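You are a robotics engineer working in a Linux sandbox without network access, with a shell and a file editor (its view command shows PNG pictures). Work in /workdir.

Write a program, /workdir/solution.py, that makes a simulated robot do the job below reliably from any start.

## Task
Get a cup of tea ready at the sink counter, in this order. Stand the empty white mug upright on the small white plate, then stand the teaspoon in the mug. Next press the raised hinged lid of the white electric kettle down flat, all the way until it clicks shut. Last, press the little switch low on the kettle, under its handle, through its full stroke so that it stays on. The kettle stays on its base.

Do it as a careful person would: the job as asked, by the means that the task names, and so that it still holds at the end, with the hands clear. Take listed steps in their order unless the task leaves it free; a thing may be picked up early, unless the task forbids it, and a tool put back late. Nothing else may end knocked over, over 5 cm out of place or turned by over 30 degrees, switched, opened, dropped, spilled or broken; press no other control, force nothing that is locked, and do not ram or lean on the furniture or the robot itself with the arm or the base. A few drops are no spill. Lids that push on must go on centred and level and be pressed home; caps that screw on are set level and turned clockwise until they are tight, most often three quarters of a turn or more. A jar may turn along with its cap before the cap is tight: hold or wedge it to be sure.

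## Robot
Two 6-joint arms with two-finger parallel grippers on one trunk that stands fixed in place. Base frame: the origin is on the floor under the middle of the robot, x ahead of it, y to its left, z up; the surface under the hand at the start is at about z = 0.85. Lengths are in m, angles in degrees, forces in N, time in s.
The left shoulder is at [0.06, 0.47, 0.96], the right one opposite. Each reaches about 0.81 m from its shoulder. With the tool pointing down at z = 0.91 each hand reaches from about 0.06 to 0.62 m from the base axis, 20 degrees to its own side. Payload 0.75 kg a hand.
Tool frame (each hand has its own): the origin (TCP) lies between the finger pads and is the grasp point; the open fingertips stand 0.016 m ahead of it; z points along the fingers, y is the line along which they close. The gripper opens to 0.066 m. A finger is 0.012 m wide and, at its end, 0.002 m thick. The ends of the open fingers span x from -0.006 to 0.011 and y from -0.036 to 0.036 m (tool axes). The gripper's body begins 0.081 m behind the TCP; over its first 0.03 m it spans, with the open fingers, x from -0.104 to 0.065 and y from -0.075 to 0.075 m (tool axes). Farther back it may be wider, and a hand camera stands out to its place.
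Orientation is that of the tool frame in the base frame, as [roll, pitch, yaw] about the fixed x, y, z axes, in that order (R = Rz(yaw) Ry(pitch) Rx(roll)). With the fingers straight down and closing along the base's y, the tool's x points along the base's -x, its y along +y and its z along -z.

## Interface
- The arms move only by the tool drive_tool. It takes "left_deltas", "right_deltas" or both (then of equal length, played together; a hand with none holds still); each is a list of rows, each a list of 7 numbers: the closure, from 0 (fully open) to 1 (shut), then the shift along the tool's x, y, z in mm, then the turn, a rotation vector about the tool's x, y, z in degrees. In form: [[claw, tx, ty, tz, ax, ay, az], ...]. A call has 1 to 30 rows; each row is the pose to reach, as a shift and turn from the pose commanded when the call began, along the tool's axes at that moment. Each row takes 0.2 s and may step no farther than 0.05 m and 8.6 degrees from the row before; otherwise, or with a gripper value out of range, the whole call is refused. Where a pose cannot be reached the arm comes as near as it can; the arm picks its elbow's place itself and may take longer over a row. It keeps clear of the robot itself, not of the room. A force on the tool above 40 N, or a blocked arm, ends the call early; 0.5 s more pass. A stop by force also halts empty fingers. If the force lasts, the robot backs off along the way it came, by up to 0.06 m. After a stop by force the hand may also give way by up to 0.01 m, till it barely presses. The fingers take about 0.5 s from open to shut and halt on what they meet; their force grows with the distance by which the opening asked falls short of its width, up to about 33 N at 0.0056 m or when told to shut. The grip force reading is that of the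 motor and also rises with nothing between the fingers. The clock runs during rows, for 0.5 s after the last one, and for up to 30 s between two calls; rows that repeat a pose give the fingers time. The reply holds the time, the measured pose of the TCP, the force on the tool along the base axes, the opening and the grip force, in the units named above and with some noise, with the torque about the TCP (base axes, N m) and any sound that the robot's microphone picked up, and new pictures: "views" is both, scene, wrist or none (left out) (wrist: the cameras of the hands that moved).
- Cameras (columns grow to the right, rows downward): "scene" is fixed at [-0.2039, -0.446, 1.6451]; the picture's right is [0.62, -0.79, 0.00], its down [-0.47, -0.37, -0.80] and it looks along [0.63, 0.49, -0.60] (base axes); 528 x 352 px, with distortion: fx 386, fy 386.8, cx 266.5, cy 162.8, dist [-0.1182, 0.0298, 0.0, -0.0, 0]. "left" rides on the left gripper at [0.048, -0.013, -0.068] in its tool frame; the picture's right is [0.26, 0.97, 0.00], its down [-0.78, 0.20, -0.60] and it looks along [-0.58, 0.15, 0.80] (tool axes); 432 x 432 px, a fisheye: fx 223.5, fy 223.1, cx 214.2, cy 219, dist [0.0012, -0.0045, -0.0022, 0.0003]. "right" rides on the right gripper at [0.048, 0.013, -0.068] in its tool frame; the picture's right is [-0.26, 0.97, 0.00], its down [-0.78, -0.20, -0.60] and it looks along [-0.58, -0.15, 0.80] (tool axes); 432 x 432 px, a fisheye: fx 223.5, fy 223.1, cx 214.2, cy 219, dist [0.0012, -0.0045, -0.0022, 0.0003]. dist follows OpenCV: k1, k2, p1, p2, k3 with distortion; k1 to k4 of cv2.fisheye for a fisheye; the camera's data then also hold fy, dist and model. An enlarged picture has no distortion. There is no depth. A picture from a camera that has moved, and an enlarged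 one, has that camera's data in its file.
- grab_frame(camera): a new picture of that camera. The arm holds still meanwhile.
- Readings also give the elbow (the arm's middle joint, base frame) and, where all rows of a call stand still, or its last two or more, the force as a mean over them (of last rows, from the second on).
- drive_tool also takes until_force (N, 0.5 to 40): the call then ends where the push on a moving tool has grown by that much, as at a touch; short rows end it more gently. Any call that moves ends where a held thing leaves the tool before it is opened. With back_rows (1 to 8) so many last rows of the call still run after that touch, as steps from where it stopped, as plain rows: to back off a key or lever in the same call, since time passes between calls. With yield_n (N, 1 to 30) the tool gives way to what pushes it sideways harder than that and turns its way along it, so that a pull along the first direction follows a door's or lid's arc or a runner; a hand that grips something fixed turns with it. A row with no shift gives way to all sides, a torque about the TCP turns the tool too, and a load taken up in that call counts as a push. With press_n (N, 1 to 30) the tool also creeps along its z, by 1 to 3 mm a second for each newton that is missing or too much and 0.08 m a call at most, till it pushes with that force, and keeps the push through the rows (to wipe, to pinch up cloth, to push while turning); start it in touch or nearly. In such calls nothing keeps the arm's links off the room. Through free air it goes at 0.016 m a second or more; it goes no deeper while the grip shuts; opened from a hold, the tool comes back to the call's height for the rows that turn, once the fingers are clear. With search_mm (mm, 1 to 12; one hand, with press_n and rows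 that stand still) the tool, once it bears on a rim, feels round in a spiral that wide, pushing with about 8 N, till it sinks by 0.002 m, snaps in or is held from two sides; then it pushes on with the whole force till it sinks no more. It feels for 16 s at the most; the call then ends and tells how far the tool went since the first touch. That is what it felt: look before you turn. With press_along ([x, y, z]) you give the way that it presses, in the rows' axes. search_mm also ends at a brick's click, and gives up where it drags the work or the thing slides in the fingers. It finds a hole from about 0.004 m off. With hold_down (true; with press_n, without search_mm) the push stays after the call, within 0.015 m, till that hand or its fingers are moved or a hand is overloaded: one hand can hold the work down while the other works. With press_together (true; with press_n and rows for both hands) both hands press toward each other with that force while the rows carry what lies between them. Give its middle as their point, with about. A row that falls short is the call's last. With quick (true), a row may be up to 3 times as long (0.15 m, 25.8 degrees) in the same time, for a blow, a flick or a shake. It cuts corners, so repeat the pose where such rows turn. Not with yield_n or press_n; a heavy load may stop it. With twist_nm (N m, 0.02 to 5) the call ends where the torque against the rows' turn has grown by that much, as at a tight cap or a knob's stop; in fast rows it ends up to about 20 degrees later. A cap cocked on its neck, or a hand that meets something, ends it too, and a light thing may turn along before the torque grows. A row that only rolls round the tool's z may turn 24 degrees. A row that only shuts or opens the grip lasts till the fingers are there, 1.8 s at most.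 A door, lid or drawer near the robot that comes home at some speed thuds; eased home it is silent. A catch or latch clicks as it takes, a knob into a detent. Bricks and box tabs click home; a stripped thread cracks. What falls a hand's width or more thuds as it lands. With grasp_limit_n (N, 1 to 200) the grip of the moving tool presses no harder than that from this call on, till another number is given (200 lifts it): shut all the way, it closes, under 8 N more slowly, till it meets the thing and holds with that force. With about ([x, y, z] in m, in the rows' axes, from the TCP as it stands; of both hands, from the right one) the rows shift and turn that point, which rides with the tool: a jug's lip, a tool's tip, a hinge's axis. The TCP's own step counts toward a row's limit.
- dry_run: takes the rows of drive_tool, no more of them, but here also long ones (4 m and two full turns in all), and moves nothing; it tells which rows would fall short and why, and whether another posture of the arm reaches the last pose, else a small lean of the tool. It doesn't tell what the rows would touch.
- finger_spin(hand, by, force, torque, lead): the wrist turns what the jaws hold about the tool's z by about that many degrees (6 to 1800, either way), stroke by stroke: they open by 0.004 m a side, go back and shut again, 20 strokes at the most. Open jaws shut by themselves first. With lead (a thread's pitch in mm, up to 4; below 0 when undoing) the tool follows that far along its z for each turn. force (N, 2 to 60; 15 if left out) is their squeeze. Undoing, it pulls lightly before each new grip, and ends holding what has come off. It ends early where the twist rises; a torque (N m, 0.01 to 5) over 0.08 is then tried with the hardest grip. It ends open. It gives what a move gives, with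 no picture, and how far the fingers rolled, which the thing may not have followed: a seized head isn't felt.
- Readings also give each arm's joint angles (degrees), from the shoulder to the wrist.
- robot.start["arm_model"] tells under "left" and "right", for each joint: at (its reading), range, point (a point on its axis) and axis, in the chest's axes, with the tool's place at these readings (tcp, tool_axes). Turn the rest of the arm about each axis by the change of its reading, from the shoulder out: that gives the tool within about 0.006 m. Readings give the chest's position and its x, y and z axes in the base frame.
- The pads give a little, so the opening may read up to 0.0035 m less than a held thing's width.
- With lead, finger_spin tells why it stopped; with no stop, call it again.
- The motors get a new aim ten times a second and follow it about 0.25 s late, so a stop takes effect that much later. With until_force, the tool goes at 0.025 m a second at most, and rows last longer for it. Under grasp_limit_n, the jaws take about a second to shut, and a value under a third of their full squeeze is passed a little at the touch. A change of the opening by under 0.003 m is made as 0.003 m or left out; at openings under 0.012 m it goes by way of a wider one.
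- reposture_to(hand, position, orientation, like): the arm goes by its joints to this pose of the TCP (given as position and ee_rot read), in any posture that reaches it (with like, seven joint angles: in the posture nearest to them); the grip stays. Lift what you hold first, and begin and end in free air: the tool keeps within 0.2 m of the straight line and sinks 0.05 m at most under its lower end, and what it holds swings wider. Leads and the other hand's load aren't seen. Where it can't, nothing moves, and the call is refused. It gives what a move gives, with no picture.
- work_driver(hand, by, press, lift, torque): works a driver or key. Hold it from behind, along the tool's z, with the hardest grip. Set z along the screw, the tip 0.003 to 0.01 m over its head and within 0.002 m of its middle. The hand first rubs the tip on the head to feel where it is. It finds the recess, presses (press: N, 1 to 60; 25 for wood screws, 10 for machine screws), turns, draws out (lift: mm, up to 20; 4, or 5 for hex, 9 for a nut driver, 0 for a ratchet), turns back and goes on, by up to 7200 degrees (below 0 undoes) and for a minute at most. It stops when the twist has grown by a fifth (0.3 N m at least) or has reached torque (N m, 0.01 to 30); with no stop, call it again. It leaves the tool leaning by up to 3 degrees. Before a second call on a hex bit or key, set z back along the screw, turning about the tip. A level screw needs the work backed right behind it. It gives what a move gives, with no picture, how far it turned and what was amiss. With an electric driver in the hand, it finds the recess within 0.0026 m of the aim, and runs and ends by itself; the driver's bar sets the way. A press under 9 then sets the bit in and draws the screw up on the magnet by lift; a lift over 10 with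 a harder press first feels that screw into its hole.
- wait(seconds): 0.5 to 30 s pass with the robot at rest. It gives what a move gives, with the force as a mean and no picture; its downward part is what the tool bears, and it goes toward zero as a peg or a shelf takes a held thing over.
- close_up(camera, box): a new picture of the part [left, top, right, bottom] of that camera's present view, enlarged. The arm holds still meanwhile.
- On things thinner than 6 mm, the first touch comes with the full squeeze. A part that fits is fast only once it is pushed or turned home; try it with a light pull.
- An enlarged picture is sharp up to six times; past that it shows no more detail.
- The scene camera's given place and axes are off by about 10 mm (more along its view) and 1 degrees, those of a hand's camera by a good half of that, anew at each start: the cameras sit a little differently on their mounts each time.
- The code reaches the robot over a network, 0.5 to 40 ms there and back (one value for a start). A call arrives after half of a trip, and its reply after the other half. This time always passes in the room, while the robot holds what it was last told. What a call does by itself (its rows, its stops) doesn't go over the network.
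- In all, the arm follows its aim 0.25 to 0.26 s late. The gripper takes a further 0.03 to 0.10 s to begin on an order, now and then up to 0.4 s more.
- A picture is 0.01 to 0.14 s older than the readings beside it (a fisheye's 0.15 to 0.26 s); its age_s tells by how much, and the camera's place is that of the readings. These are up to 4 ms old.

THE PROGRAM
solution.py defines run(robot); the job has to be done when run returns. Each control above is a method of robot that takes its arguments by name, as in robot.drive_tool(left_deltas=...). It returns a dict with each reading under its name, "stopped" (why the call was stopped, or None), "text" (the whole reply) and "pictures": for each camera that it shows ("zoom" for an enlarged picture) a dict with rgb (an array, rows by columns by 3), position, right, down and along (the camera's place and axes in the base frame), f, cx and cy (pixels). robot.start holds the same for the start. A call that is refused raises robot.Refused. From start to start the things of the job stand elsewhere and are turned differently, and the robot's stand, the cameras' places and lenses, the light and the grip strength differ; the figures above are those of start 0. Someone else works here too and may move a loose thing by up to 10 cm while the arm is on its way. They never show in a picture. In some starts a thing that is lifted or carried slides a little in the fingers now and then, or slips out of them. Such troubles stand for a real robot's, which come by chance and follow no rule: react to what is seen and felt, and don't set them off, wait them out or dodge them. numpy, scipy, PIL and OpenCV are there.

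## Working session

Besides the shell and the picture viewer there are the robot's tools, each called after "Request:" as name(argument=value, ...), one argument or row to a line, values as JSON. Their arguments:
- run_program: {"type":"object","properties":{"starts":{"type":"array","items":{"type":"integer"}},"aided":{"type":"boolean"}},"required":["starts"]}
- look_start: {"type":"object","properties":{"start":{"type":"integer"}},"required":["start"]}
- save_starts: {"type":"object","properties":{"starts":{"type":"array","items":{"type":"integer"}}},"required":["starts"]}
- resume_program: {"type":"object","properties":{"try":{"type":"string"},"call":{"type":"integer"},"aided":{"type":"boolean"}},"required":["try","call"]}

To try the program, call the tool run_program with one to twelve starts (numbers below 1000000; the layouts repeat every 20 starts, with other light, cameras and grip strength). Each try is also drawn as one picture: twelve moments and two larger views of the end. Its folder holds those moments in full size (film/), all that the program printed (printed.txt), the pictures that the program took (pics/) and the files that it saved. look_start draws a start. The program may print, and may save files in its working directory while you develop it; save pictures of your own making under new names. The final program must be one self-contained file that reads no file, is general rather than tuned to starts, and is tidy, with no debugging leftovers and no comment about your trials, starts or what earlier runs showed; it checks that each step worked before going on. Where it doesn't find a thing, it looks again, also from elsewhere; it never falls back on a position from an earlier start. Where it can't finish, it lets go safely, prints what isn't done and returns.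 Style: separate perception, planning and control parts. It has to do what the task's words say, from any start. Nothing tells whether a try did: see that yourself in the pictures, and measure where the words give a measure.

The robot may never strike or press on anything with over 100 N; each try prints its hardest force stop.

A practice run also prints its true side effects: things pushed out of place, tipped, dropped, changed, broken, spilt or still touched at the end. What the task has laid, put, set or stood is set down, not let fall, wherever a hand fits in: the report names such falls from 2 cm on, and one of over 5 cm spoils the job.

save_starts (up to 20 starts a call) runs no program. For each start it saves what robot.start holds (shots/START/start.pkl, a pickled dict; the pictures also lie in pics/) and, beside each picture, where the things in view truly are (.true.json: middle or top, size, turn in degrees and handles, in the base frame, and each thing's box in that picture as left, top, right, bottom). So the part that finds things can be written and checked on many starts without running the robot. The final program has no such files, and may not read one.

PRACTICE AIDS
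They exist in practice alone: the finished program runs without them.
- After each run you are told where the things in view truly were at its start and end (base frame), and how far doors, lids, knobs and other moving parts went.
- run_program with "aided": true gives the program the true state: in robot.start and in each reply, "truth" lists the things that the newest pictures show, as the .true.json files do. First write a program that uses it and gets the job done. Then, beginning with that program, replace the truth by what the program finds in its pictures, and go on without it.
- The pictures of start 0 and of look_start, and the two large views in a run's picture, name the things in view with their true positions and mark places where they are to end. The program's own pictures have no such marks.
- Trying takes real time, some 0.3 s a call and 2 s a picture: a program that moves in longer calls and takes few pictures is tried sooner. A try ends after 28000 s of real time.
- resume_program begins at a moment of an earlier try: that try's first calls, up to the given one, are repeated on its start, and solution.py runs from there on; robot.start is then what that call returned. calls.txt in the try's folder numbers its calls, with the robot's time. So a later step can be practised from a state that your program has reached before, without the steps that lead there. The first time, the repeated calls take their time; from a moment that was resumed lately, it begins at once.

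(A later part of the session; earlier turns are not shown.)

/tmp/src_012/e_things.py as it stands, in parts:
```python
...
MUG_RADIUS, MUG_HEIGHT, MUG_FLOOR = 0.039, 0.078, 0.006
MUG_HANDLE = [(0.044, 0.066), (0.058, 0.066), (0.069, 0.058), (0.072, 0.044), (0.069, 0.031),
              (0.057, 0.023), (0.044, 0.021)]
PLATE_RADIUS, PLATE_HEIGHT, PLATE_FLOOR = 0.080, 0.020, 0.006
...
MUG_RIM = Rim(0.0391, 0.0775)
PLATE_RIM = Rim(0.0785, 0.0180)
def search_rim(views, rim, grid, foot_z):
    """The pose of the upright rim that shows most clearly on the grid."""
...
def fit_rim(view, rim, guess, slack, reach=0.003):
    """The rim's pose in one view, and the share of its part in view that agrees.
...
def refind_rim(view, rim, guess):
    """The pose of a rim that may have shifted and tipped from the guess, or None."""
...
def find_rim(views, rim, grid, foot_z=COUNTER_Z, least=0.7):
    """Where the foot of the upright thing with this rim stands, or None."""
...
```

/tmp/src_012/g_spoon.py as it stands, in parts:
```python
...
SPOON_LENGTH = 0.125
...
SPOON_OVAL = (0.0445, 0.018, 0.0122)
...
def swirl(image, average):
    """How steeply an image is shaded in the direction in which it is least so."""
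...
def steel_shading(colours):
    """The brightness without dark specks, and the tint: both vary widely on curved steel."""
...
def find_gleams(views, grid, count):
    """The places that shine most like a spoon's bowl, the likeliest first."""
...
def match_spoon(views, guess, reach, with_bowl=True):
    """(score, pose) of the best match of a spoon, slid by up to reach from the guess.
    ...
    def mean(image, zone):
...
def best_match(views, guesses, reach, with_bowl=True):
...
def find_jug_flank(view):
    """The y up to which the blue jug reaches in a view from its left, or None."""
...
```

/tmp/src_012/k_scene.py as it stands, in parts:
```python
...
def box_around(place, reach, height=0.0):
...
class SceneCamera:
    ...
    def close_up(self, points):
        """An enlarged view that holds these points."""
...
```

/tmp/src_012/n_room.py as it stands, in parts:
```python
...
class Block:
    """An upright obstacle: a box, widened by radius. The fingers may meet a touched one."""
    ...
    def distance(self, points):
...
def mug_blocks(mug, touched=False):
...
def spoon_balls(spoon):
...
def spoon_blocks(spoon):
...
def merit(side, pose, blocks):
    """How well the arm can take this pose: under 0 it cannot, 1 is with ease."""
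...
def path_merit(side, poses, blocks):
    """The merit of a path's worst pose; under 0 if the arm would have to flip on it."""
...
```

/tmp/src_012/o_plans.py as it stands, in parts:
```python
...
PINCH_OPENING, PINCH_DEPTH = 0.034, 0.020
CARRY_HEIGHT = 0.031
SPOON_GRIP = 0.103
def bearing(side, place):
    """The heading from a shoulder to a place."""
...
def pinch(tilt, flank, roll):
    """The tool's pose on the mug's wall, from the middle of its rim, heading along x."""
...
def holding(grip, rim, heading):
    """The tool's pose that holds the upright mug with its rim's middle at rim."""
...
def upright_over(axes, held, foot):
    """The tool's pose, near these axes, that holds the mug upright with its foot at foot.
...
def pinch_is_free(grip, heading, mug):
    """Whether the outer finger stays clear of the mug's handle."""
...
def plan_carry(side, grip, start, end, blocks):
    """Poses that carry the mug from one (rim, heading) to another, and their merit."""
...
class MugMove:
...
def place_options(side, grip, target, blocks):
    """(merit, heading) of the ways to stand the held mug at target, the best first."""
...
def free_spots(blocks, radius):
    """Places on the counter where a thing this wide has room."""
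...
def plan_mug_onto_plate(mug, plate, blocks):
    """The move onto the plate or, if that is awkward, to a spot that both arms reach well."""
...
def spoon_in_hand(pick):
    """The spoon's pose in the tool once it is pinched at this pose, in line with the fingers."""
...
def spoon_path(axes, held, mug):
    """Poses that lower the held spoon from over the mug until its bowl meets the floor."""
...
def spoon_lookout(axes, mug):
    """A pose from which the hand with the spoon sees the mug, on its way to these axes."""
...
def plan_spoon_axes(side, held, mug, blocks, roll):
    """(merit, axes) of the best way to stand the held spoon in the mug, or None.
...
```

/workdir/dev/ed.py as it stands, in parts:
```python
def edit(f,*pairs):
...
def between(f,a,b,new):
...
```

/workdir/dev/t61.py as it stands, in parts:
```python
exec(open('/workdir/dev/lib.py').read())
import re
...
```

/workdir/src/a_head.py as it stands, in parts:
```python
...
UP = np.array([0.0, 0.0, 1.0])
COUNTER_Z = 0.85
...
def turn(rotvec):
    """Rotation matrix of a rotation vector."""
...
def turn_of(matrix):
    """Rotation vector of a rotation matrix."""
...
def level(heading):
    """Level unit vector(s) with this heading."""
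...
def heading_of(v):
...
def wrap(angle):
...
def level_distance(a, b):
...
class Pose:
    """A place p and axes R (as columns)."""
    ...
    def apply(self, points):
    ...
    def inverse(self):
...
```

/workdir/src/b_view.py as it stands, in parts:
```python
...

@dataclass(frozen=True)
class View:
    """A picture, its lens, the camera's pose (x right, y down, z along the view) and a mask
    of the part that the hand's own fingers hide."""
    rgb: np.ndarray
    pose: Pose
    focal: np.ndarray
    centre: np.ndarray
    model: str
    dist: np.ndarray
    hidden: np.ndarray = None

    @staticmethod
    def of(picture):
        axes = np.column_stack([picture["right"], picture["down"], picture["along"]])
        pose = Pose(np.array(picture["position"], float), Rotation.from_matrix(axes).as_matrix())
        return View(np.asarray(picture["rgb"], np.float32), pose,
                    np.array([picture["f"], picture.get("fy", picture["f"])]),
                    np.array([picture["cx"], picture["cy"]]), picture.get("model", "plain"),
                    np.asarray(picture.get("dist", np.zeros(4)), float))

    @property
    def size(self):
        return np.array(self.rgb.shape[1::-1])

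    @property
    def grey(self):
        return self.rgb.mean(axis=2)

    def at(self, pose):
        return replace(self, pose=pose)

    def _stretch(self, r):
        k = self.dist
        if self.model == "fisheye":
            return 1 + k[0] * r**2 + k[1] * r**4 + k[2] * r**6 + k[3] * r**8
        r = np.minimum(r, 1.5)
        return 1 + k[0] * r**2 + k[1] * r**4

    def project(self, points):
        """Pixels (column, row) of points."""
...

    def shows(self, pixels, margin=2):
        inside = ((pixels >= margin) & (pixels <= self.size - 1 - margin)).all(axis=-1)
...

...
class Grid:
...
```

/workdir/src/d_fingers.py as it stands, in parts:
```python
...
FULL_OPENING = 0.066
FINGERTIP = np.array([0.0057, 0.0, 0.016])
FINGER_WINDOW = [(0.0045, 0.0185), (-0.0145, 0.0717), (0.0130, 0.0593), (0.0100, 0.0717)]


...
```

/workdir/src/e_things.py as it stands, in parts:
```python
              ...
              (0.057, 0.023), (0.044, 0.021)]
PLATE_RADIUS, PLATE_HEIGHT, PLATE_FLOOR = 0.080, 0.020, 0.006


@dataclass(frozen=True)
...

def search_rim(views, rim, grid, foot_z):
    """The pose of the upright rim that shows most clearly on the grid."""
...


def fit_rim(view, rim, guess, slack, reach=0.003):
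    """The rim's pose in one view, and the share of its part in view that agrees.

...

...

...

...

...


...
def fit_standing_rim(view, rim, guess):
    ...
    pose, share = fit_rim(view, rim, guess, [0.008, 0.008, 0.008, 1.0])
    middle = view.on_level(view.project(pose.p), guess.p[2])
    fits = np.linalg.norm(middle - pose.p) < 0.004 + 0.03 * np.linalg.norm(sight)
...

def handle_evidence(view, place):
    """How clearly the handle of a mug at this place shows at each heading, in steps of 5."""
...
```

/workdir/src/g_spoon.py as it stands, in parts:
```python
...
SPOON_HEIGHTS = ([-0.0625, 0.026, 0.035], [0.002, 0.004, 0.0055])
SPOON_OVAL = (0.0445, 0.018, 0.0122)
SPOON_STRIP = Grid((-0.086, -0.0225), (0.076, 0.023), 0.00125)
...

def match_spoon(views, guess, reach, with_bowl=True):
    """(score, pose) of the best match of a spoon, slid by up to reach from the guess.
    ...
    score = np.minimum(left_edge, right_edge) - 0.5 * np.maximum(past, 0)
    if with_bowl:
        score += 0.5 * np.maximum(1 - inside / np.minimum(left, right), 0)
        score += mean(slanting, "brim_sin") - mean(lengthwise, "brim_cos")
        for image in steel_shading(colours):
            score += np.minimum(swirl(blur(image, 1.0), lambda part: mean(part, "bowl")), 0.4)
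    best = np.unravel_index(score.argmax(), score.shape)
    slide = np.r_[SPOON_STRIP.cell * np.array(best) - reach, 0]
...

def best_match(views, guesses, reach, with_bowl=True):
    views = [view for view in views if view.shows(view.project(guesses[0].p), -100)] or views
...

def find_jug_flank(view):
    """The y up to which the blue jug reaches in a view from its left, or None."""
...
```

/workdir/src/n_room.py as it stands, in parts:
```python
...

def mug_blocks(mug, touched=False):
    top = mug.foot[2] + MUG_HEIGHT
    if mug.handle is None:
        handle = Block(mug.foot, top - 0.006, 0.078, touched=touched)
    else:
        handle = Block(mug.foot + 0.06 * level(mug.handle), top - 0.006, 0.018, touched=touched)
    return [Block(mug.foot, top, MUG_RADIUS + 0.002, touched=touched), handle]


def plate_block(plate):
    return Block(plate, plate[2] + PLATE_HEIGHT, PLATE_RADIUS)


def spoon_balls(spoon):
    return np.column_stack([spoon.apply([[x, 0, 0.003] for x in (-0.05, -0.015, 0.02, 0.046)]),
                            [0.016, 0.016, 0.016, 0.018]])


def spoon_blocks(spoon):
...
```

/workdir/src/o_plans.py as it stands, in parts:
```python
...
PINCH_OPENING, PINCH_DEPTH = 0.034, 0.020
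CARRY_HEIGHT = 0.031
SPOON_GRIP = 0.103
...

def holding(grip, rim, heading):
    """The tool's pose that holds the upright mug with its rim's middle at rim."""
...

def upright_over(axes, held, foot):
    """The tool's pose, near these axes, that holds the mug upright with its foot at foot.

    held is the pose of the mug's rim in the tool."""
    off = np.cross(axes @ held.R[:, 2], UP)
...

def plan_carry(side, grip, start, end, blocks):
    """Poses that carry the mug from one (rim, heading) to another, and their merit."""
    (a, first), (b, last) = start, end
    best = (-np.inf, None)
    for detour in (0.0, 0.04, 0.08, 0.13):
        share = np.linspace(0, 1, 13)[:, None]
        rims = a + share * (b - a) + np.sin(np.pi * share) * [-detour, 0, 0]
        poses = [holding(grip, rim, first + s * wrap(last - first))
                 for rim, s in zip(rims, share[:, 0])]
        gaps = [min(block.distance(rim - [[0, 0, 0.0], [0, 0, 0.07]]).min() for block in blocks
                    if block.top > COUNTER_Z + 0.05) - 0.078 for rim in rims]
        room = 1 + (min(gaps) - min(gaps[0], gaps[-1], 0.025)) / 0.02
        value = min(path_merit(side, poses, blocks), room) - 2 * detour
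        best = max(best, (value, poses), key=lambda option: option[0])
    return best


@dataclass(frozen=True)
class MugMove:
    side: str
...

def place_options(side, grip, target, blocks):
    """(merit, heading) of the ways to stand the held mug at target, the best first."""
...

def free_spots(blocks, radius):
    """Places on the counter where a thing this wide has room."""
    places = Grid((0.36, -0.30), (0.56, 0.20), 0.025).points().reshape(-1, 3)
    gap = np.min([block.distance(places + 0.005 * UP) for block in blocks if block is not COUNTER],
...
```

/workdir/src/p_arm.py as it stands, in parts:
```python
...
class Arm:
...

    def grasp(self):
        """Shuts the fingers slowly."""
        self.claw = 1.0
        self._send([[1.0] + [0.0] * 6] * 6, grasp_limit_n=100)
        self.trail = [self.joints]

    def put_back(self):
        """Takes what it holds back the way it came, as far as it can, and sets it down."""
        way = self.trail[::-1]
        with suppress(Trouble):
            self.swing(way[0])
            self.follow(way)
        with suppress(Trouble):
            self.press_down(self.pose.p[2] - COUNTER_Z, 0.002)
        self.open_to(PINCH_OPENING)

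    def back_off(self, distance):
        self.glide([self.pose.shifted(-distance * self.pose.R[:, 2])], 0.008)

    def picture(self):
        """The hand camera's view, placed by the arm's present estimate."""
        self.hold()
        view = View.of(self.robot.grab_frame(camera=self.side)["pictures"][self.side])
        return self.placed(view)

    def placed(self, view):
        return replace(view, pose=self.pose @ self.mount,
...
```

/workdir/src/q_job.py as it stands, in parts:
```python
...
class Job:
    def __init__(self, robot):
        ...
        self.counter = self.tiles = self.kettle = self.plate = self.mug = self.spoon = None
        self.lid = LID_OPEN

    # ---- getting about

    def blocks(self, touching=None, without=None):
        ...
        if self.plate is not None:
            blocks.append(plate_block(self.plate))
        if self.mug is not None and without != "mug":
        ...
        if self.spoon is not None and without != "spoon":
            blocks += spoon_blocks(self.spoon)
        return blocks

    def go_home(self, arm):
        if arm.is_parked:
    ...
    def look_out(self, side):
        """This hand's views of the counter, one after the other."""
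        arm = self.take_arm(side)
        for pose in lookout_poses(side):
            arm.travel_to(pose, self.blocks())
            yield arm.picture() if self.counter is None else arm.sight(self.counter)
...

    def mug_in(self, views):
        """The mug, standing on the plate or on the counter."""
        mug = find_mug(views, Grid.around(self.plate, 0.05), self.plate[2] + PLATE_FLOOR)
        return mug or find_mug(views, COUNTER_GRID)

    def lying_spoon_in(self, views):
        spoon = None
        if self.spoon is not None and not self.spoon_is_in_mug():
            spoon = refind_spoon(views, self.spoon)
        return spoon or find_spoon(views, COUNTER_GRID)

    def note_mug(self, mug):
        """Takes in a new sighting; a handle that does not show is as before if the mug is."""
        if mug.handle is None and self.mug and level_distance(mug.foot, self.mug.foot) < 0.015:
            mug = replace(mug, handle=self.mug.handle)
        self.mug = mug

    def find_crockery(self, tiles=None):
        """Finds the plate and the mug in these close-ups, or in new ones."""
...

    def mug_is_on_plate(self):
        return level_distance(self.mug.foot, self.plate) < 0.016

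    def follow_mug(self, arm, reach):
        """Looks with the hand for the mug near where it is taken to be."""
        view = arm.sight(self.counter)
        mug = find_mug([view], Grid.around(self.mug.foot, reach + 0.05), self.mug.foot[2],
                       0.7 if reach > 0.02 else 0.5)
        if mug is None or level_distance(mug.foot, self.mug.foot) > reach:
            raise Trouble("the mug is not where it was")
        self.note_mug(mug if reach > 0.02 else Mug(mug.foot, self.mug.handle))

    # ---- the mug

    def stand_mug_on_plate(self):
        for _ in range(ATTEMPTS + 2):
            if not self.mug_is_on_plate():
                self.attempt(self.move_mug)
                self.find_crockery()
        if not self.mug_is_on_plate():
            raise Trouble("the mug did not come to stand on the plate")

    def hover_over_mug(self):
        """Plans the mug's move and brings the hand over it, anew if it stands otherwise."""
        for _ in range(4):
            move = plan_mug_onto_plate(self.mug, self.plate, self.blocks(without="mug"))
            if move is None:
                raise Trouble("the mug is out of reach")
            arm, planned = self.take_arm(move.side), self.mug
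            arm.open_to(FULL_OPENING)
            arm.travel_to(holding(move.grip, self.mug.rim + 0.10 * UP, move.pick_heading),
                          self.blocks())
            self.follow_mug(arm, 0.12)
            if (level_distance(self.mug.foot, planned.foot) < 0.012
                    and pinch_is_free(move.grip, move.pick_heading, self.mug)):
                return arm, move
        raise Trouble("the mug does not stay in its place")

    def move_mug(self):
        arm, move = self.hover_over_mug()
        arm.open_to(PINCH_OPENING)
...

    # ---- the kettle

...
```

```bash
cd /workdir && rm -rf /tmp/src_017 && cp -r src /tmp/src_017 && cat > /tmp/e1.py <<'E'
import sys; sys.path.insert(0,'/workdir/dev')
from ed import *
# ---------- mug and plate
between('src/e_things.py','def search_rim(','def fit_rim(','''def search_rim(views, rim, grid, foot_z, lean=UPRIGHT):
    """The pose of the rim with this lean that shows most clearly on the grid."""
    z = foot_z + rim.height
    points = grid.points(z)
    plane = Pose(points.mean(axis=(0, 1)), turn(lean))
    points = plane.apply(points - plane.p)
    colours, shown = rectify(views, points)
    shown = cv2.erode(shown.astype(np.uint8), np.ones((7, 7)))
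    dx, dy = np.gradient(blur(np.log(colours[..., :2].mean(axis=2) + 15), 0.0008 / grid.cell))
    edge = np.hypot(dx, dy)
    gain = shown * np.minimum(edge / (80 * grid.cell), 1) / np.maximum(edge, 1e-6)
    radius = rim.radius / grid.cell
    half = int(radius + 5)
    i, j = np.mgrid[-half:half + 1, -half:half + 1]
    r = np.maximum(np.hypot(i, j), 1e-6)
    ring = np.exp(-0.5 * ((r - radius) * grid.cell / 0.0008)**2)
    ring /= ring.sum()
    score = -sum(cv2.filter2D(d * gain, -1, (ring * k / r).astype(np.float32),
                              borderType=cv2.BORDER_CONSTANT) for d, k in ((dx, i), (dy, j)))
    middle = points[np.unravel_index(score.argmax(), score.shape)]
    return Pose(views[0].along_sight(middle, z), plane.R)


''')
edit('src/e_things.py',
('PLATE_RADIUS, PLATE_HEIGHT, PLATE_FLOOR = 0.080, 0.020, 0.006\n','PLATE_RADIUS, PLATE_HEIGHT, PLATE_FLOOR = 0.080, 0.020, 0.006\nUPRIGHT = (0.0, 0.0, 0.0)\n'),
('middle = view.on_level(view.project(pose.p), guess.p[2])','middle = view.along_sight(pose.p, guess.p[2])'))
edit('src/b_view.py',('''    def shows(self, pixels, margin=2):''','''    def along_sight(self, point, z):
        """The place at height z on the line of sight through a point."""
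        sight = point - self.pose.p
        return point + sight * (z - point[2]) / sight[2]

    def shows(self, pixels, margin=2):'''))
between('src/e_things.py','def handle_evidence(',None,'''@dataclass(frozen=True)
class Mug:
    """Where the mug stands, its handle's heading if that is known, and its lean as a turn."""
    foot: np.ndarray
    handle: float = None
    lean: tuple = UPRIGHT

    @staticmethod
    def under(rim):
        """The mug whose rim has this pose."""
        return Mug(rim.apply(-MUG_RIM.height * UP), None, tuple(turn_of(rim.R) * [1, 1, 0]))

    def frame(self, height=MUG_RIM.height, heading=0.0):
        axes = turn(self.lean) @ turn(heading * UP)
        return Pose(self.foot + height * axes[:, 2], axes)

    @property
    def rim(self):
        return self.frame().p


def handle_evidence(view, mug):
    """How clearly the mug's handle shows at each heading, in steps of 5."""
    colour = np.log(view.rgb + 15)
    cream = blur(1.5 * colour[..., :2].mean(axis=2) - colour[..., 2], 0.7)
    evidence = []
    for heading in range(0, 360, 5):
        foot = mug.frame(0.0, heading)
        eye = foot.inverse().apply(view.pose.p)
        edges = Outline.tube(MUG_HANDLE, 0.0055, eye, 16)
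        free = ~overlaps_body(edges.points, eye, [0.043, 0.043], [0.0, MUG_HEIGHT])
        free &= view.shows(view.project(foot.apply(edges.points)))
        gain = contrast(cream, view, edges.placed(foot), 0.003)
        evidence.append((free * np.clip(gain / 0.15, -1, 1)).sum() / max(free.sum(), 14))
    return np.array(evidence)


def with_handle(views, mug):
    evidence = np.max([handle_evidence(view, mug) for view in views], axis=0)
    return replace(mug, handle=5.0 * evidence.argmax()) if evidence.max() > 0.52 else mug


def find_mug(views, grid, foot_z=COUNTER_Z, least=0.7):
    """The mug that stands upright on the grid, or None."""
    foot = find_rim(views, MUG_RIM, grid, foot_z, least)
    return None if foot is None else with_handle(views, Mug(foot))


def find_leaning_mug(views, grid):
    """The mug that leans on something low, such as the plate's rim, or None."""
    fits = []
    for tilt, heading in product((10, 20), range(0, 360, 30)):
        guess = search_rim(views, MUG_RIM, grid, COUNTER_Z + 0.012, tilt * level(heading))
        fits += [fit_rim(view, MUG_RIM, guess, [0.006, 0.006, 0.006, 8.0]) for view in views]
    rim, share = max(fits, key=lambda fit: fit[1])
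    return with_handle(views, Mug.under(rim)) if share > 0.75 else None


def refind_mug(view, mug, reach):
    """The mug in a hand's view, within reach of where it is taken to be, or None."""
    if mug.lean == UPRIGHT:
        seen = find_mug([view], Grid.around(mug.foot, reach + 0.05), mug.foot[2],
                        0.7 if reach > 0.02 else 0.5)
    else:
        rim = refind_rim(view, MUG_RIM, mug.frame())
        seen = rim and with_handle([view], Mug.under(rim))
    return seen if seen and level_distance(seen.rim, mug.rim) < reach else None


def mug_is_empty(view, mug):
    """Whether the mug's inside, seen from straight above, has no edges but round ones."""
    return mug_clutter(view, mug) < 0.03


def mug_clutter(view, mug):
    radii = np.arange(0.004, 0.033, 0.0005)[:, None, None]
    around = level(np.arange(0, 360, 2))
    points, step = mug.rim + radii * around, 0.001 * np.cross(UP, around)
    colours = blur(np.log(view.rgb + 15), 0.8)
    change = sample(colours, view.project(points + step)) - sample(colours, view.project(points - step))
    return float(np.percentile(np.linalg.norm(change, axis=-1), 97))


''')
# ---------- room
between('src/n_room.py','def mug_blocks(','def spoon_balls(','''def mug_blocks(mug, touched=False):
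    top = mug.rim[2]
    if mug.handle is None:
        handle = Block(mug.rim, top - 0.006, 0.078, touched=touched)
    else:
        handle = Block(mug.rim + 0.06 * level(mug.handle), top - 0.006, 0.018, touched=touched)
    return [Block(mug.rim, top, MUG_RADIUS + 0.002, touched=touched), handle]


def standing_spoon_block(mug):
    return Block(mug.rim, mug.rim[2] + 0.045, MUG_RADIUS + 0.022)


def plate_block(plate, touched=False):
    return Block(plate, plate[2] + PLATE_HEIGHT, PLATE_RADIUS, touched=touched)


''')
# ---------- plans
edit('src/o_plans.py',('CARRY_HEIGHT = 0.031','CARRY_HEIGHT = 0.034'))
between('src/o_plans.py','def holding(','def upright_over(','''def holding(grip, mug, heading, above=0.0):
    """The tool's pose that holds the mug, or is this far up its axis from there."""
    return mug.frame(MUG_RIM.height + above, heading) @ grip


def carried_over(place):
    """The place of the mug's foot while it is carried over a place."""
    return np.r_[place[:2], COUNTER_Z + CARRY_HEIGHT]


def at_carry_height(pose, held):
    """The tool's pose, raised or lowered so that the mug's lowest point is at carry height.

    held is the pose of the mug's rim in the tool."""
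    lowest = (pose @ held).apply(Outline.circle(MUG_RADIUS, -MUG_RIM.height).points)[:, 2].min()
    return pose.shifted((COUNTER_Z + CARRY_HEIGHT - lowest) * UP)


''')
edit('src/o_plans.py',('''upright with its foot at foot.

    held is the pose of the mug's rim in the tool."""''','''upright with its foot at foot."""'''))
between('src/o_plans.py','def plan_carry(','@dataclass(frozen=True)\nclass MugMove','''def plan_carry(side, grip, start, end, blocks):
    """The merit and the poses of a way to carry the mug from one (place, heading) to another."""
    (a, first), (b, last) = start, end
    best = (-np.inf, None)
    for detour in (0.0, 0.04, 0.08, 0.13):
        share = np.linspace(0, 1, 13)[:, None]
        feet = [carried_over(place)
                for place in a + share * (b - a) + np.sin(np.pi * share) * [-detour, 0, 0]]
        poses = [holding(grip, Mug(foot), first + s * wrap(last - first))
                 for foot, s in zip(feet, share[:, 0])]
        gaps = [min(block.distance(foot + [0.008 * UP, MUG_HEIGHT * UP]).min() for block in blocks
                    if block.top > COUNTER_Z + 0.05) - 0.078 for foot in feet]
        room = 1 + (min(gaps) - min(gaps[0], gaps[-1], 0.025)) / 0.02
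        value = min(path_merit(side, poses, blocks), room) - 2 * detour
        best = max(best, (value, poses), key=lambda option: option[0])
    return best


''')
between('src/o_plans.py','def place_options(','def free_spots(','''def hold_options(side, grip, mug, blocks):
    """(merit, heading) of the ways to hold the mug where it stands, the best first."""
    options = []
    for swing in range(-70, 71, 10):
        heading = bearing(side, mug.foot) + swing
        pose = holding(grip, mug, heading)
        value = min(merit(side, pose.shifted(lift * UP), blocks) for lift in (0.0, 0.07))
        options.append((value - abs(swing) / 400, heading))
    return sorted((option for option in options if option[0] > 0), reverse=True)


def plan_mug_move(side, mug, target, blocks):
    """The best way for this arm to move the mug so that it stands at target, or None."""
    candidates = []
    for tilt, flank, roll in product((10, 18, 24, 30, 36), (1, -1), (180, 0)):
        grip = pinch(tilt, flank, roll)
        places = hold_options(side, grip, Mug(target), blocks)
        picks = hold_options(side, grip, mug, blocks) if places else []
        picks = [option for option in picks if pinch_is_free(grip, option[1], mug)]
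        cost = abs(tilt - 15) / 45 + 0.3 * (roll == 0)
        candidates += [(min(a, b) - cost, cost, grip, first, last)
                       for (a, first), (b, last) in product(picks[:4], places[:4])]
    best = None
    for value, cost, grip, first, last in sorted(candidates, key=lambda c: -c[0])[:40]:
        if best is not None and best.merit >= value - 0.1:
            break
        carry, _ = plan_carry(side, grip, (mug.foot, first), (target, last), blocks)
        if carry > 0 and (best is None or min(value, carry - cost) > best.merit):
            best = MugMove(side, grip, first, last, target, min(value, carry - cost))
    return best


''')
edit('src/o_plans.py',('''    places = Grid((0.36, -0.30), (0.56, 0.20), 0.025).points().reshape(-1, 3)''','''    places = Grid((0.36, -0.325), (0.56, 0.20), 0.025).points().reshape(-1, 3)'''))
between('src/o_plans.py','@dataclass(frozen=True)\nclass SpoonPick','@dataclass(frozen=True)\nclass Push','''def plan_mug_look(mug, blocks):
    """The arm and the pose that have a hand's camera straight above the mug, or None."""
    options = []
    for side, swing, tilt in product(SHOULDER, range(-40, 41, 20), (0, 15, 30)):
        axes = tilted(bearing(side, mug.foot) + swing, tilt, 180)
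        pose = Pose(mug.rim + 0.17 * UP - axes @ HAND_CAMERA, axes)
        value = merit(side, pose, blocks)
        if value > 0:
            options.append((value - abs(swing) / 400 - abs(tilt - 15) / 100, side, pose))
    return max(options, key=lambda option: option[0])[1:] if options else None


@dataclass(frozen=True)
class SpoonMove:
    """A pinch of the spoon, and the tool's pose that lays it aside if it is not to go on."""
    side: str
    pick: Pose
    aside: Pose = None


def spoon_picks(spoon, grips, swings, pitches, blocks):
    """(side, pose) of the ways to pinch the spoon this far from its tip, the best first.

    The shutting fingers swing the spoon into line if they stand askew to it."""
    picks = []
    for side, grip, swing, pitch in product(SHOULDER, grips, swings, pitches):
        tip = spoon.apply([SPOON_LENGTH / 2 - grip, 0, 0])
        pose = tip_pose(tip, tilted(heading_of(spoon.R[:, 0]) + swing, pitch))
        value = min(merit(side, pose.shifted(lift * UP), blocks) for lift in (0.0, 0.07))
        if value > 0:
            skew = abs(wrap(2 * swing)) / 2
            picks.append((min(value, 0.8) - skew / 70 - abs(pitch) / 40, side, pose))
    return [pick[1:] for pick in sorted(picks, key=lambda pick: -pick[0])]


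def plan_spoon_into_mug(spoon, mug, blocks, blocks_at_mug):
    """The best pinch near the handle's end from which the spoon can go on into the mug, or None."""
    picks = spoon_picks(spoon, [SPOON_GRIP], range(-40, 41, 8), (0, 8, 16, 24, -8, -16), blocks)
    for side, pick in picks[:30]:
        if plan_spoon_axes(side, spoon_in_hand(pick), mug, blocks_at_mug, 0.0):
            return SpoonMove(side, pick)
    return None


def plan_spoon_aside(spoon, blocks):
    """The best pinch anywhere on the handle that lays the spoon on a free spot, or None."""
    spots = free_spots(blocks, 0.085)
    spots = spots[np.argsort(level_distance(spots, spoon.p))[:12]]
    picks = spoon_picks(spoon, (0.07, 0.085, 0.055, 0.10, 0.115), (0, -15, 15, 180, 165, 195),
                        (0, 15, -15, 30, -30), blocks)
    for (side, pick), spot in product(picks[:12], spots):
        aside = Pose(spot, turn(heading_of(spoon.R[:, 0]) * UP)) @ spoon.inverse() @ pick
        if path_merit(side, [pick.shifted(0.04 * UP), aside], blocks) > 0:
            return SpoonMove(side, pick, aside)
    return None


''')
edit('src/d_fingers.py',('FINGERTIP = np.array([0.0057, 0.0, 0.016])\n','FINGERTIP = np.array([0.0057, 0.0, 0.016])\nHAND_CAMERA = np.array([0.048, 0.0, -0.068])\n'))
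# ---------- arm
between('src/p_arm.py','    def grasp(self):','    def back_off(','''    def grasp(self):
        """Shuts the fingers slowly."""
        self.claw = 1.0
        self._send([[1.0] + [0.0] * 6] * 6, grasp_limit_n=100)
        self.trail = [self.joints]

    def lift_to(self, pose):
        """Lifts what it has grasped; a way back leads to here."""
        self.settle(pose, 0.003, 0.006)
        self.trail = [self.joints]

    def set_down(self):
        """Lowers what it holds until that meets something, and lets go."""
        with suppress(Trouble):
            self.press_down(self.pose.p[2] - COUNTER_Z, 0.002)
        self.open_to(PINCH_OPENING)

    def put_back(self):
        """Takes what it holds back the way it came, as far as it can, and sets it down."""
        way = self.trail[::-1]
        with suppress(Trouble):
            self.swing(way[0])
            self.follow(way)
        self.set_down()

''')
# ---------- spoon perception
edit('src/g_spoon.py',('def match_spoon(views, guess, reach, with_bowl=True):','def match_spoon(views, guess, reach):'),
('''    if with_bowl:
        score += 0.5 * np.maximum(1 - inside / np.minimum(left, right), 0)
        score += mean(slanting, "brim_sin") - mean(lengthwise, "brim_cos")
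        for image in steel_shading(colours):
            score += np.minimum(swirl(blur(image, 1.0), lambda part: mean(part, "bowl")), 0.4)
''','''    score += 0.5 * np.maximum(1 - inside / np.minimum(left, right), 0)
    score += mean(slanting, "brim_sin") - mean(lengthwise, "brim_cos")
    for image in steel_shading(colours):
        score += np.minimum(swirl(blur(image, 1.0), lambda part: mean(part, "bowl")), 0.4)
'''),
('SPOON_OVAL = ','SPOON_UNDERSIDE = ([-0.0625, 0.026, 0.0445, 0.0625], [0.0, 0.0025, 0.0, 0.005])\nSPOON_OVAL = '))
edit('src/e_things.py',('UPRIGHT = (','PLATE_PROFILE = ([0.048, 0.078, 0.081, 0.082], [PLATE_FLOOR, PLATE_HEIGHT, PLATE_HEIGHT, 0.0])\nUPRIGHT = ('))
between('src/g_spoon.py','def best_match(','def find_jug_flank(','''def best_match(views, guesses, reach):
    views = [view for view in views if view.shows(view.project(guesses[0].p), -100)] or views
    return max((match_spoon(views, guess, reach) for guess in guesses), key=lambda match: match[0])


def resting_spoon(bowl, heading, plate):
    """The pose in which a spoon with its bowl over this place rests on counter and plate."""
    middle = bowl - SPOON_OVAL[0] * level(heading)
    x = np.linspace(-0.5, 0.5, 51) * SPOON_LENGTH
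    ground = np.interp(level_distance(middle + x[:, None] * level(heading), plate), *PLATE_PROFILE)
    slopes = np.arange(-40, 41) / 100
    heights = (ground - np.interp(x, *SPOON_UNDERSIDE) - slopes[:, None] * x).max(axis=1)
    low = heights.argmin()
    return Pose(np.r_[middle[:2], COUNTER_Z + max(heights[low], 0.0)],
                euler("ZY", [heading, -np.degrees(np.arctan(slopes[low]))]))


def bowl_of(spoon):
    return spoon.apply([SPOON_OVAL[0], 0, 0.005])


def lying_spoons(view, bowl, headings, plate):
    """The poses with these headings in which a spoon may rest, its bowl showing at this place."""
    spoons = []
    for heading, height in product(headings, (0.005, 0.013, 0.021, 0.029, 0.037)):
        place = view.along_sight(bowl, COUNTER_Z + height)
        spoon = resting_spoon(place, heading, plate)
        if abs(bowl_of(spoon)[2] - place[2]) < 0.005:
            spoons.append(spoon)
    return spoons or [resting_spoon(bowl, headings[0], plate)]


def lies_flat(spoon):
    return spoon.p[2] < COUNTER_Z + 0.001


def refind_spoon(views, guess):
    """The pose of a spoon that lies close to the guess, or None."""
    score, spoon = best_match(views, [guess.slid(0, 0, swing) for swing in range(-6, 7)], 0.0075)
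    return spoon if score > 1.4 else None


def find_spoon(views, grid, plate):
    """The pose of the spoon that lies with its bowl on the grid, or None."""
    matches = []
    for place in find_gleams(views, grid, 10):
        _, rough = best_match(views, lying_spoons(views[0], place, range(0, 360, 4), plate), 0.015)
        headings = heading_of(rough.R[:, 0]) + np.arange(-3, 4)
        matches.append(best_match(views, lying_spoons(views[0], bowl_of(rough), headings, plate), 0.0025))
        if matches[-1][0] > 1.8:
            break
    score, spoon = max(matches, key=lambda match: match[0], default=(0.0, None))
    return spoon if score > 1.6 else None


''')
# ---------- job
edit('src/q_job.py',
('''        self.lid = LID_OPEN

''','''        self.lid = LID_OPEN
        self.spoon_may_stand = False

'''),
('''            blocks.append(plate_block(self.plate))''','''            blocks.append(plate_block(self.plate, touching == "plate"))'''),
('''            blocks += spoon_blocks(self.spoon)
''','''            blocks += spoon_blocks(self.spoon)
        if self.spoon_may_stand:
            blocks.append(standing_spoon_block(self.mug))
'''),
('''        arm = self.take_arm(side)
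        for pose in lookout_poses(side):''','''        arm = self.take_arm(side)
        arm.open_to(FULL_OPENING)
        for pose in lookout_poses(side):'''))
between('src/q_job.py','    def mug_in(self','    def find_crockery(','''    def mug_in(self, views):
        """The mug: on the plate, on the counter, or else leaning on the plate."""
        return (find_mug(views, Grid.around(self.plate, 0.05), self.plate[2] + PLATE_FLOOR)
                or find_mug(views, COUNTER_GRID)
                or find_leaning_mug(views, Grid.around(self.plate, 0.18, 0.00125)))

    def lying_spoon_in(self, views):
        return ((self.spoon and refind_spoon(views, self.spoon))
                or find_spoon(views, COUNTER_GRID, self.plate))

    def note_mug(self, mug):
        """Takes in a new sighting; a handle that does not show is as before if the mug is."""
        if mug.handle is None and self.mug and level_distance(mug.rim, self.mug.rim) < 0.015:
            mug = replace(mug, handle=self.mug.handle)
        self.mug = mug

''')
between('src/q_job.py','    def mug_is_on_plate(','    # ---- the kettle','''    def mug_is_on_plate(self):
        return level_distance(self.mug.foot, self.plate) < 0.016 and self.mug.lean == UPRIGHT

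    def follow_mug(self, arm, reach):
        """Looks with the hand for the mug near where it is taken to be; gives the view."""
        view = arm.sight(self.counter)
        mug = refind_mug(view, self.mug, reach)
        if mug is None:
            raise Trouble("the mug is not where it was")
        self.note_mug(mug if reach > 0.02 else replace(mug, handle=self.mug.handle))
        return view

    def follow_plate(self):
        """Looks for the plate past the arm, and gives how far it has shifted, if it shows."""
        seen = find_rim([self.scene.close_up(box_around(self.plate, 0.19))], PLATE_RIM,
                        Grid.around(self.plate, 0.19, 0.00125), least=0.33)
        shift = np.zeros(3) if seen is None else seen - self.plate
        self.plate = self.plate + shift
        if np.linalg.norm(shift) > 0.025:
            raise Trouble("the plate is not where it was")
        return shift

    # ---- the mug

    def stand_mug_on_plate(self):
        for _ in range(ATTEMPTS + 2):
            if not self.mug_is_on_plate():
                self.attempt(self.move_mug)
                self.find_crockery()
        if not self.mug_is_on_plate():
            raise Trouble("the mug did not come to stand on the plate")

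    def move_mug(self):
        arm, move = self.hover_over_mug()
        held = self.pick_mug(arm, move)
        _, path = plan_carry(move.side, move.grip, (self.mug.foot, move.pick_heading),
                             (move.target, move.place_heading), self.blocks(without="mug"))
        arm.lift_to(path[0])
        for first in range(1, len(path), 3):
            held = self.mug_in_hand(arm, held)
            arm.glide([at_carry_height(pose, held) for pose in path[first - 1:first + 3]])
        self.set_mug_down(arm, move, held)

    def hover_over_mug(self):
        """Plans the mug's move and brings the hand over it, anew if it stands otherwise."""
        for _ in range(4):
            move = plan_mug_onto_plate(self.mug, self.plate, self.blocks(without="mug"))
            if move is None:
                raise Trouble("the mug is out of reach")
            arm, planned = self.take_arm(move.side), self.mug
            arm.open_to(FULL_OPENING)
            arm.travel_to(holding(move.grip, self.mug, move.pick_heading).shifted(0.10 * UP),
                          self.blocks())
            self.follow_mug(arm, 0.12)
            if (level_distance(self.mug.rim, planned.rim) < 0.012
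                    and pinch_is_free(move.grip, move.pick_heading, self.mug)):
                return arm, move
        raise Trouble("the mug does not stay in its place")

    def pick_mug(self, arm, move):
        """Pinches the mug's wall; gives the pose of its rim in the tool."""
        arm.open_to(PINCH_OPENING)
        for above, reach in ((0.045, 0.02), (0.026, 0.012), (0.0, 0.008)):
            arm.settle(holding(move.grip, self.mug, move.pick_heading, above))
            self.follow_mug(arm, reach)
        arm.settle(holding(move.grip, self.mug, move.pick_heading), 0.002)
        arm.grasp()
        return arm.pose.inverse() @ self.mug.frame()

    def mug_in_hand(self, arm, held):
        """The pose of the held mug's rim in the tool, as the hand's camera now shows it."""
        view = arm.sight(self.counter)
        rim = refind_rim(view, MUG_RIM, arm.pose @ held)
        if rim is None:
            raise Trouble("the mug is not in the hand")
        return arm.pose.inverse() @ rim

    def set_mug_down(self, arm, move, held):
        target, axes = move.target, holding(move.grip, Mug(move.target), move.place_heading).R
        target = target + self.follow_plate()
        for height in (0.014, 0.005):
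            held = self.mug_in_hand(arm, held)
            arm.settle(upright_over(axes, held, target + height * UP))
        if not arm.press_down(0.016, 0.004):
            raise Trouble("the mug did not meet anything")
        swing = move.place_heading - move.pick_heading
        self.mug = Mug(target, None if self.mug.handle is None else self.mug.handle + swing)
        arm.open_to(0.012)
        arm.open_to(0.030)
        arm.glide([arm.pose.shifted(0.06 * UP)], 0.008)

    # ---- the spoon

    def stand_spoon_in_mug(self):
        for attempts_left in range(ATTEMPTS + 2, -1, -1):
            self.stand_mug_on_plate()
            if self.spoon_may_stand and self.spoon_is_in_mug():
                self.spoon = None
                return
            self.spoon = self.search("spoon", self.lying_spoon_in, self.tiles)
            self.spoon_may_stand = False
            if attempts_left:
                self.attempt(self.move_spoon)
                self.find_crockery()
        raise Trouble("the spoon did not come to stand in the mug")

    def spoon_is_in_mug(self):
        """Looks down into the mug with a hand."""
        look = plan_mug_look(self.mug, self.blocks())
        if look is None:
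            raise Trouble("no hand can look into the mug")
        side, pose = look
        arm = self.take_arm(side)
        arm.open_to(FULL_OPENING)
        arm.travel_to(pose, self.blocks())
        return not mug_is_empty(self.follow_mug(arm, 0.02), self.mug)

    def move_spoon(self):
        arm, move = self.hover_over_spoon()
        self.pick_spoon(arm, move.pick)
        held = arm.pose.inverse() @ self.spoon if move.aside else spoon_in_hand(arm.pose)
        arm.load = spoon_balls(held)
        arm.lift_to(move.pick.shifted(0.04 * UP))
        if move.aside:
            self.lay_spoon_aside(arm, held, move.aside)
        else:
            self.put_spoon_in(arm, held)

    def plan_spoon(self):
        """The spoon's move into the mug or, if it lies awkwardly for that, to a free spot."""
        blocks = self.blocks(without="spoon")
        move = ((lies_flat(self.spoon)
                 and plan_spoon_into_mug(self.spoon, self.mug, blocks, self.blocks("mug", "spoon")))
                or plan_spoon_aside(self.spoon, blocks)
                or plan_spoon_aside(self.spoon, self.blocks("plate", "spoon")))
        if move is None:
            raise Trouble("the spoon is out of reach")
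        return move

    def hover_over_spoon(self):
        """Plans the spoon's move and brings the hand over it, anew if it lies otherwise."""
        for _ in range(4):
            move, planned = self.plan_spoon(), self.spoon
            arm = self.take_arm(move.side)
            arm.open_to(FULL_OPENING)
            arm.travel_to(move.pick.shifted(0.07 * UP), self.blocks())
            seen = self.lying_spoon_in([arm.sight(self.counter)])
            if seen is None:
                raise Trouble("the spoon is not where it was")
            self.spoon = seen
            if is_near(seen, planned, 0.008, 5):
                return arm, replace(move, pick=seen @ planned.inverse() @ move.pick)
        raise Trouble("the spoon does not stay in its place")

    def pick_spoon(self, arm, pick):
        """Lowers the fingers on both sides of the spoon's handle and pinches it."""
        arm.open_to(PINCH_OPENING)
        arm.settle(pick.shifted(0.035 * UP))
        if refind_spoon([arm.sight(self.counter)], self.spoon) is None:
            raise Trouble("the spoon is not where it was")
        arm.settle(pick.shifted(0.010 * UP))
        arm.sight(self.counter)
        arm.settle(pick.shifted(0.005 * UP))
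        below = 0.001 if lies_flat(self.spoon) else 0.005
        for _ in range(3):
            arm.press_down(arm.pose.p[2] - pick.p[2] + below, 0.0025, step=0.002)
            if arm.pose.p[2] - pick.p[2] < 0.0022:
                break
        arm.grasp()
        self.check_grip(arm)

    def check_grip(self, arm):
        if not arm.is_holding:
            raise Trouble("the spoon is not in the hand")

    def lay_spoon_aside(self, arm, held, pose):
        arm.travel_to(pose.shifted(0.025 * UP), self.blocks(without="spoon"))
        self.check_grip(arm)
        arm.set_down()
        self.spoon = pose @ held
        arm.glide([arm.pose.shifted(0.06 * UP)], 0.008)

    def put_spoon_in(self, arm, held):
        blocks = self.blocks(without="spoon")
        way = plan_spoon_axes(arm.side, held, self.mug, self.blocks("mug", "spoon"), arm.joints[5])
        if way is None:
            raise Trouble("the mug is out of the spoon's reach")
        _, axes = way
        lookout = spoon_lookout(axes, self.mug)
        try:
            arm.roll_if_clear(joints_for(arm.side, lookout)[5], blocks)
            arm.travel_to(lookout, blocks)
            self.check_grip(arm)
            self.follow_mug(arm, 0.015)
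            over, inside, floor = spoon_path(axes, held, self.mug)
            arm.travel_to(over.shifted(0.025 * UP), blocks)
            arm.settle(over, 0.002)
            self.check_grip(arm)
            arm.glide([inside, floor.shifted(0.012 * UP)], 0.008)
            arm.settle(floor.shifted(0.007 * UP), 0.002, 0.008)
            arm.press_down(0.008, 0.002, step=0.002)
        finally:
            self.spoon_may_stand = True
        arm.open_to(0.03)
        arm.glide([arm.pose.shifted(-0.07 * axes[:, 2] + 0.02 * UP)], 0.008)

''')
E
python /tmp/e1.py && cat src/*.py > /tmp/all.py && python -m pyflakes /tmp/all.py
```

```text
python3.13: No module named pyflakes
```

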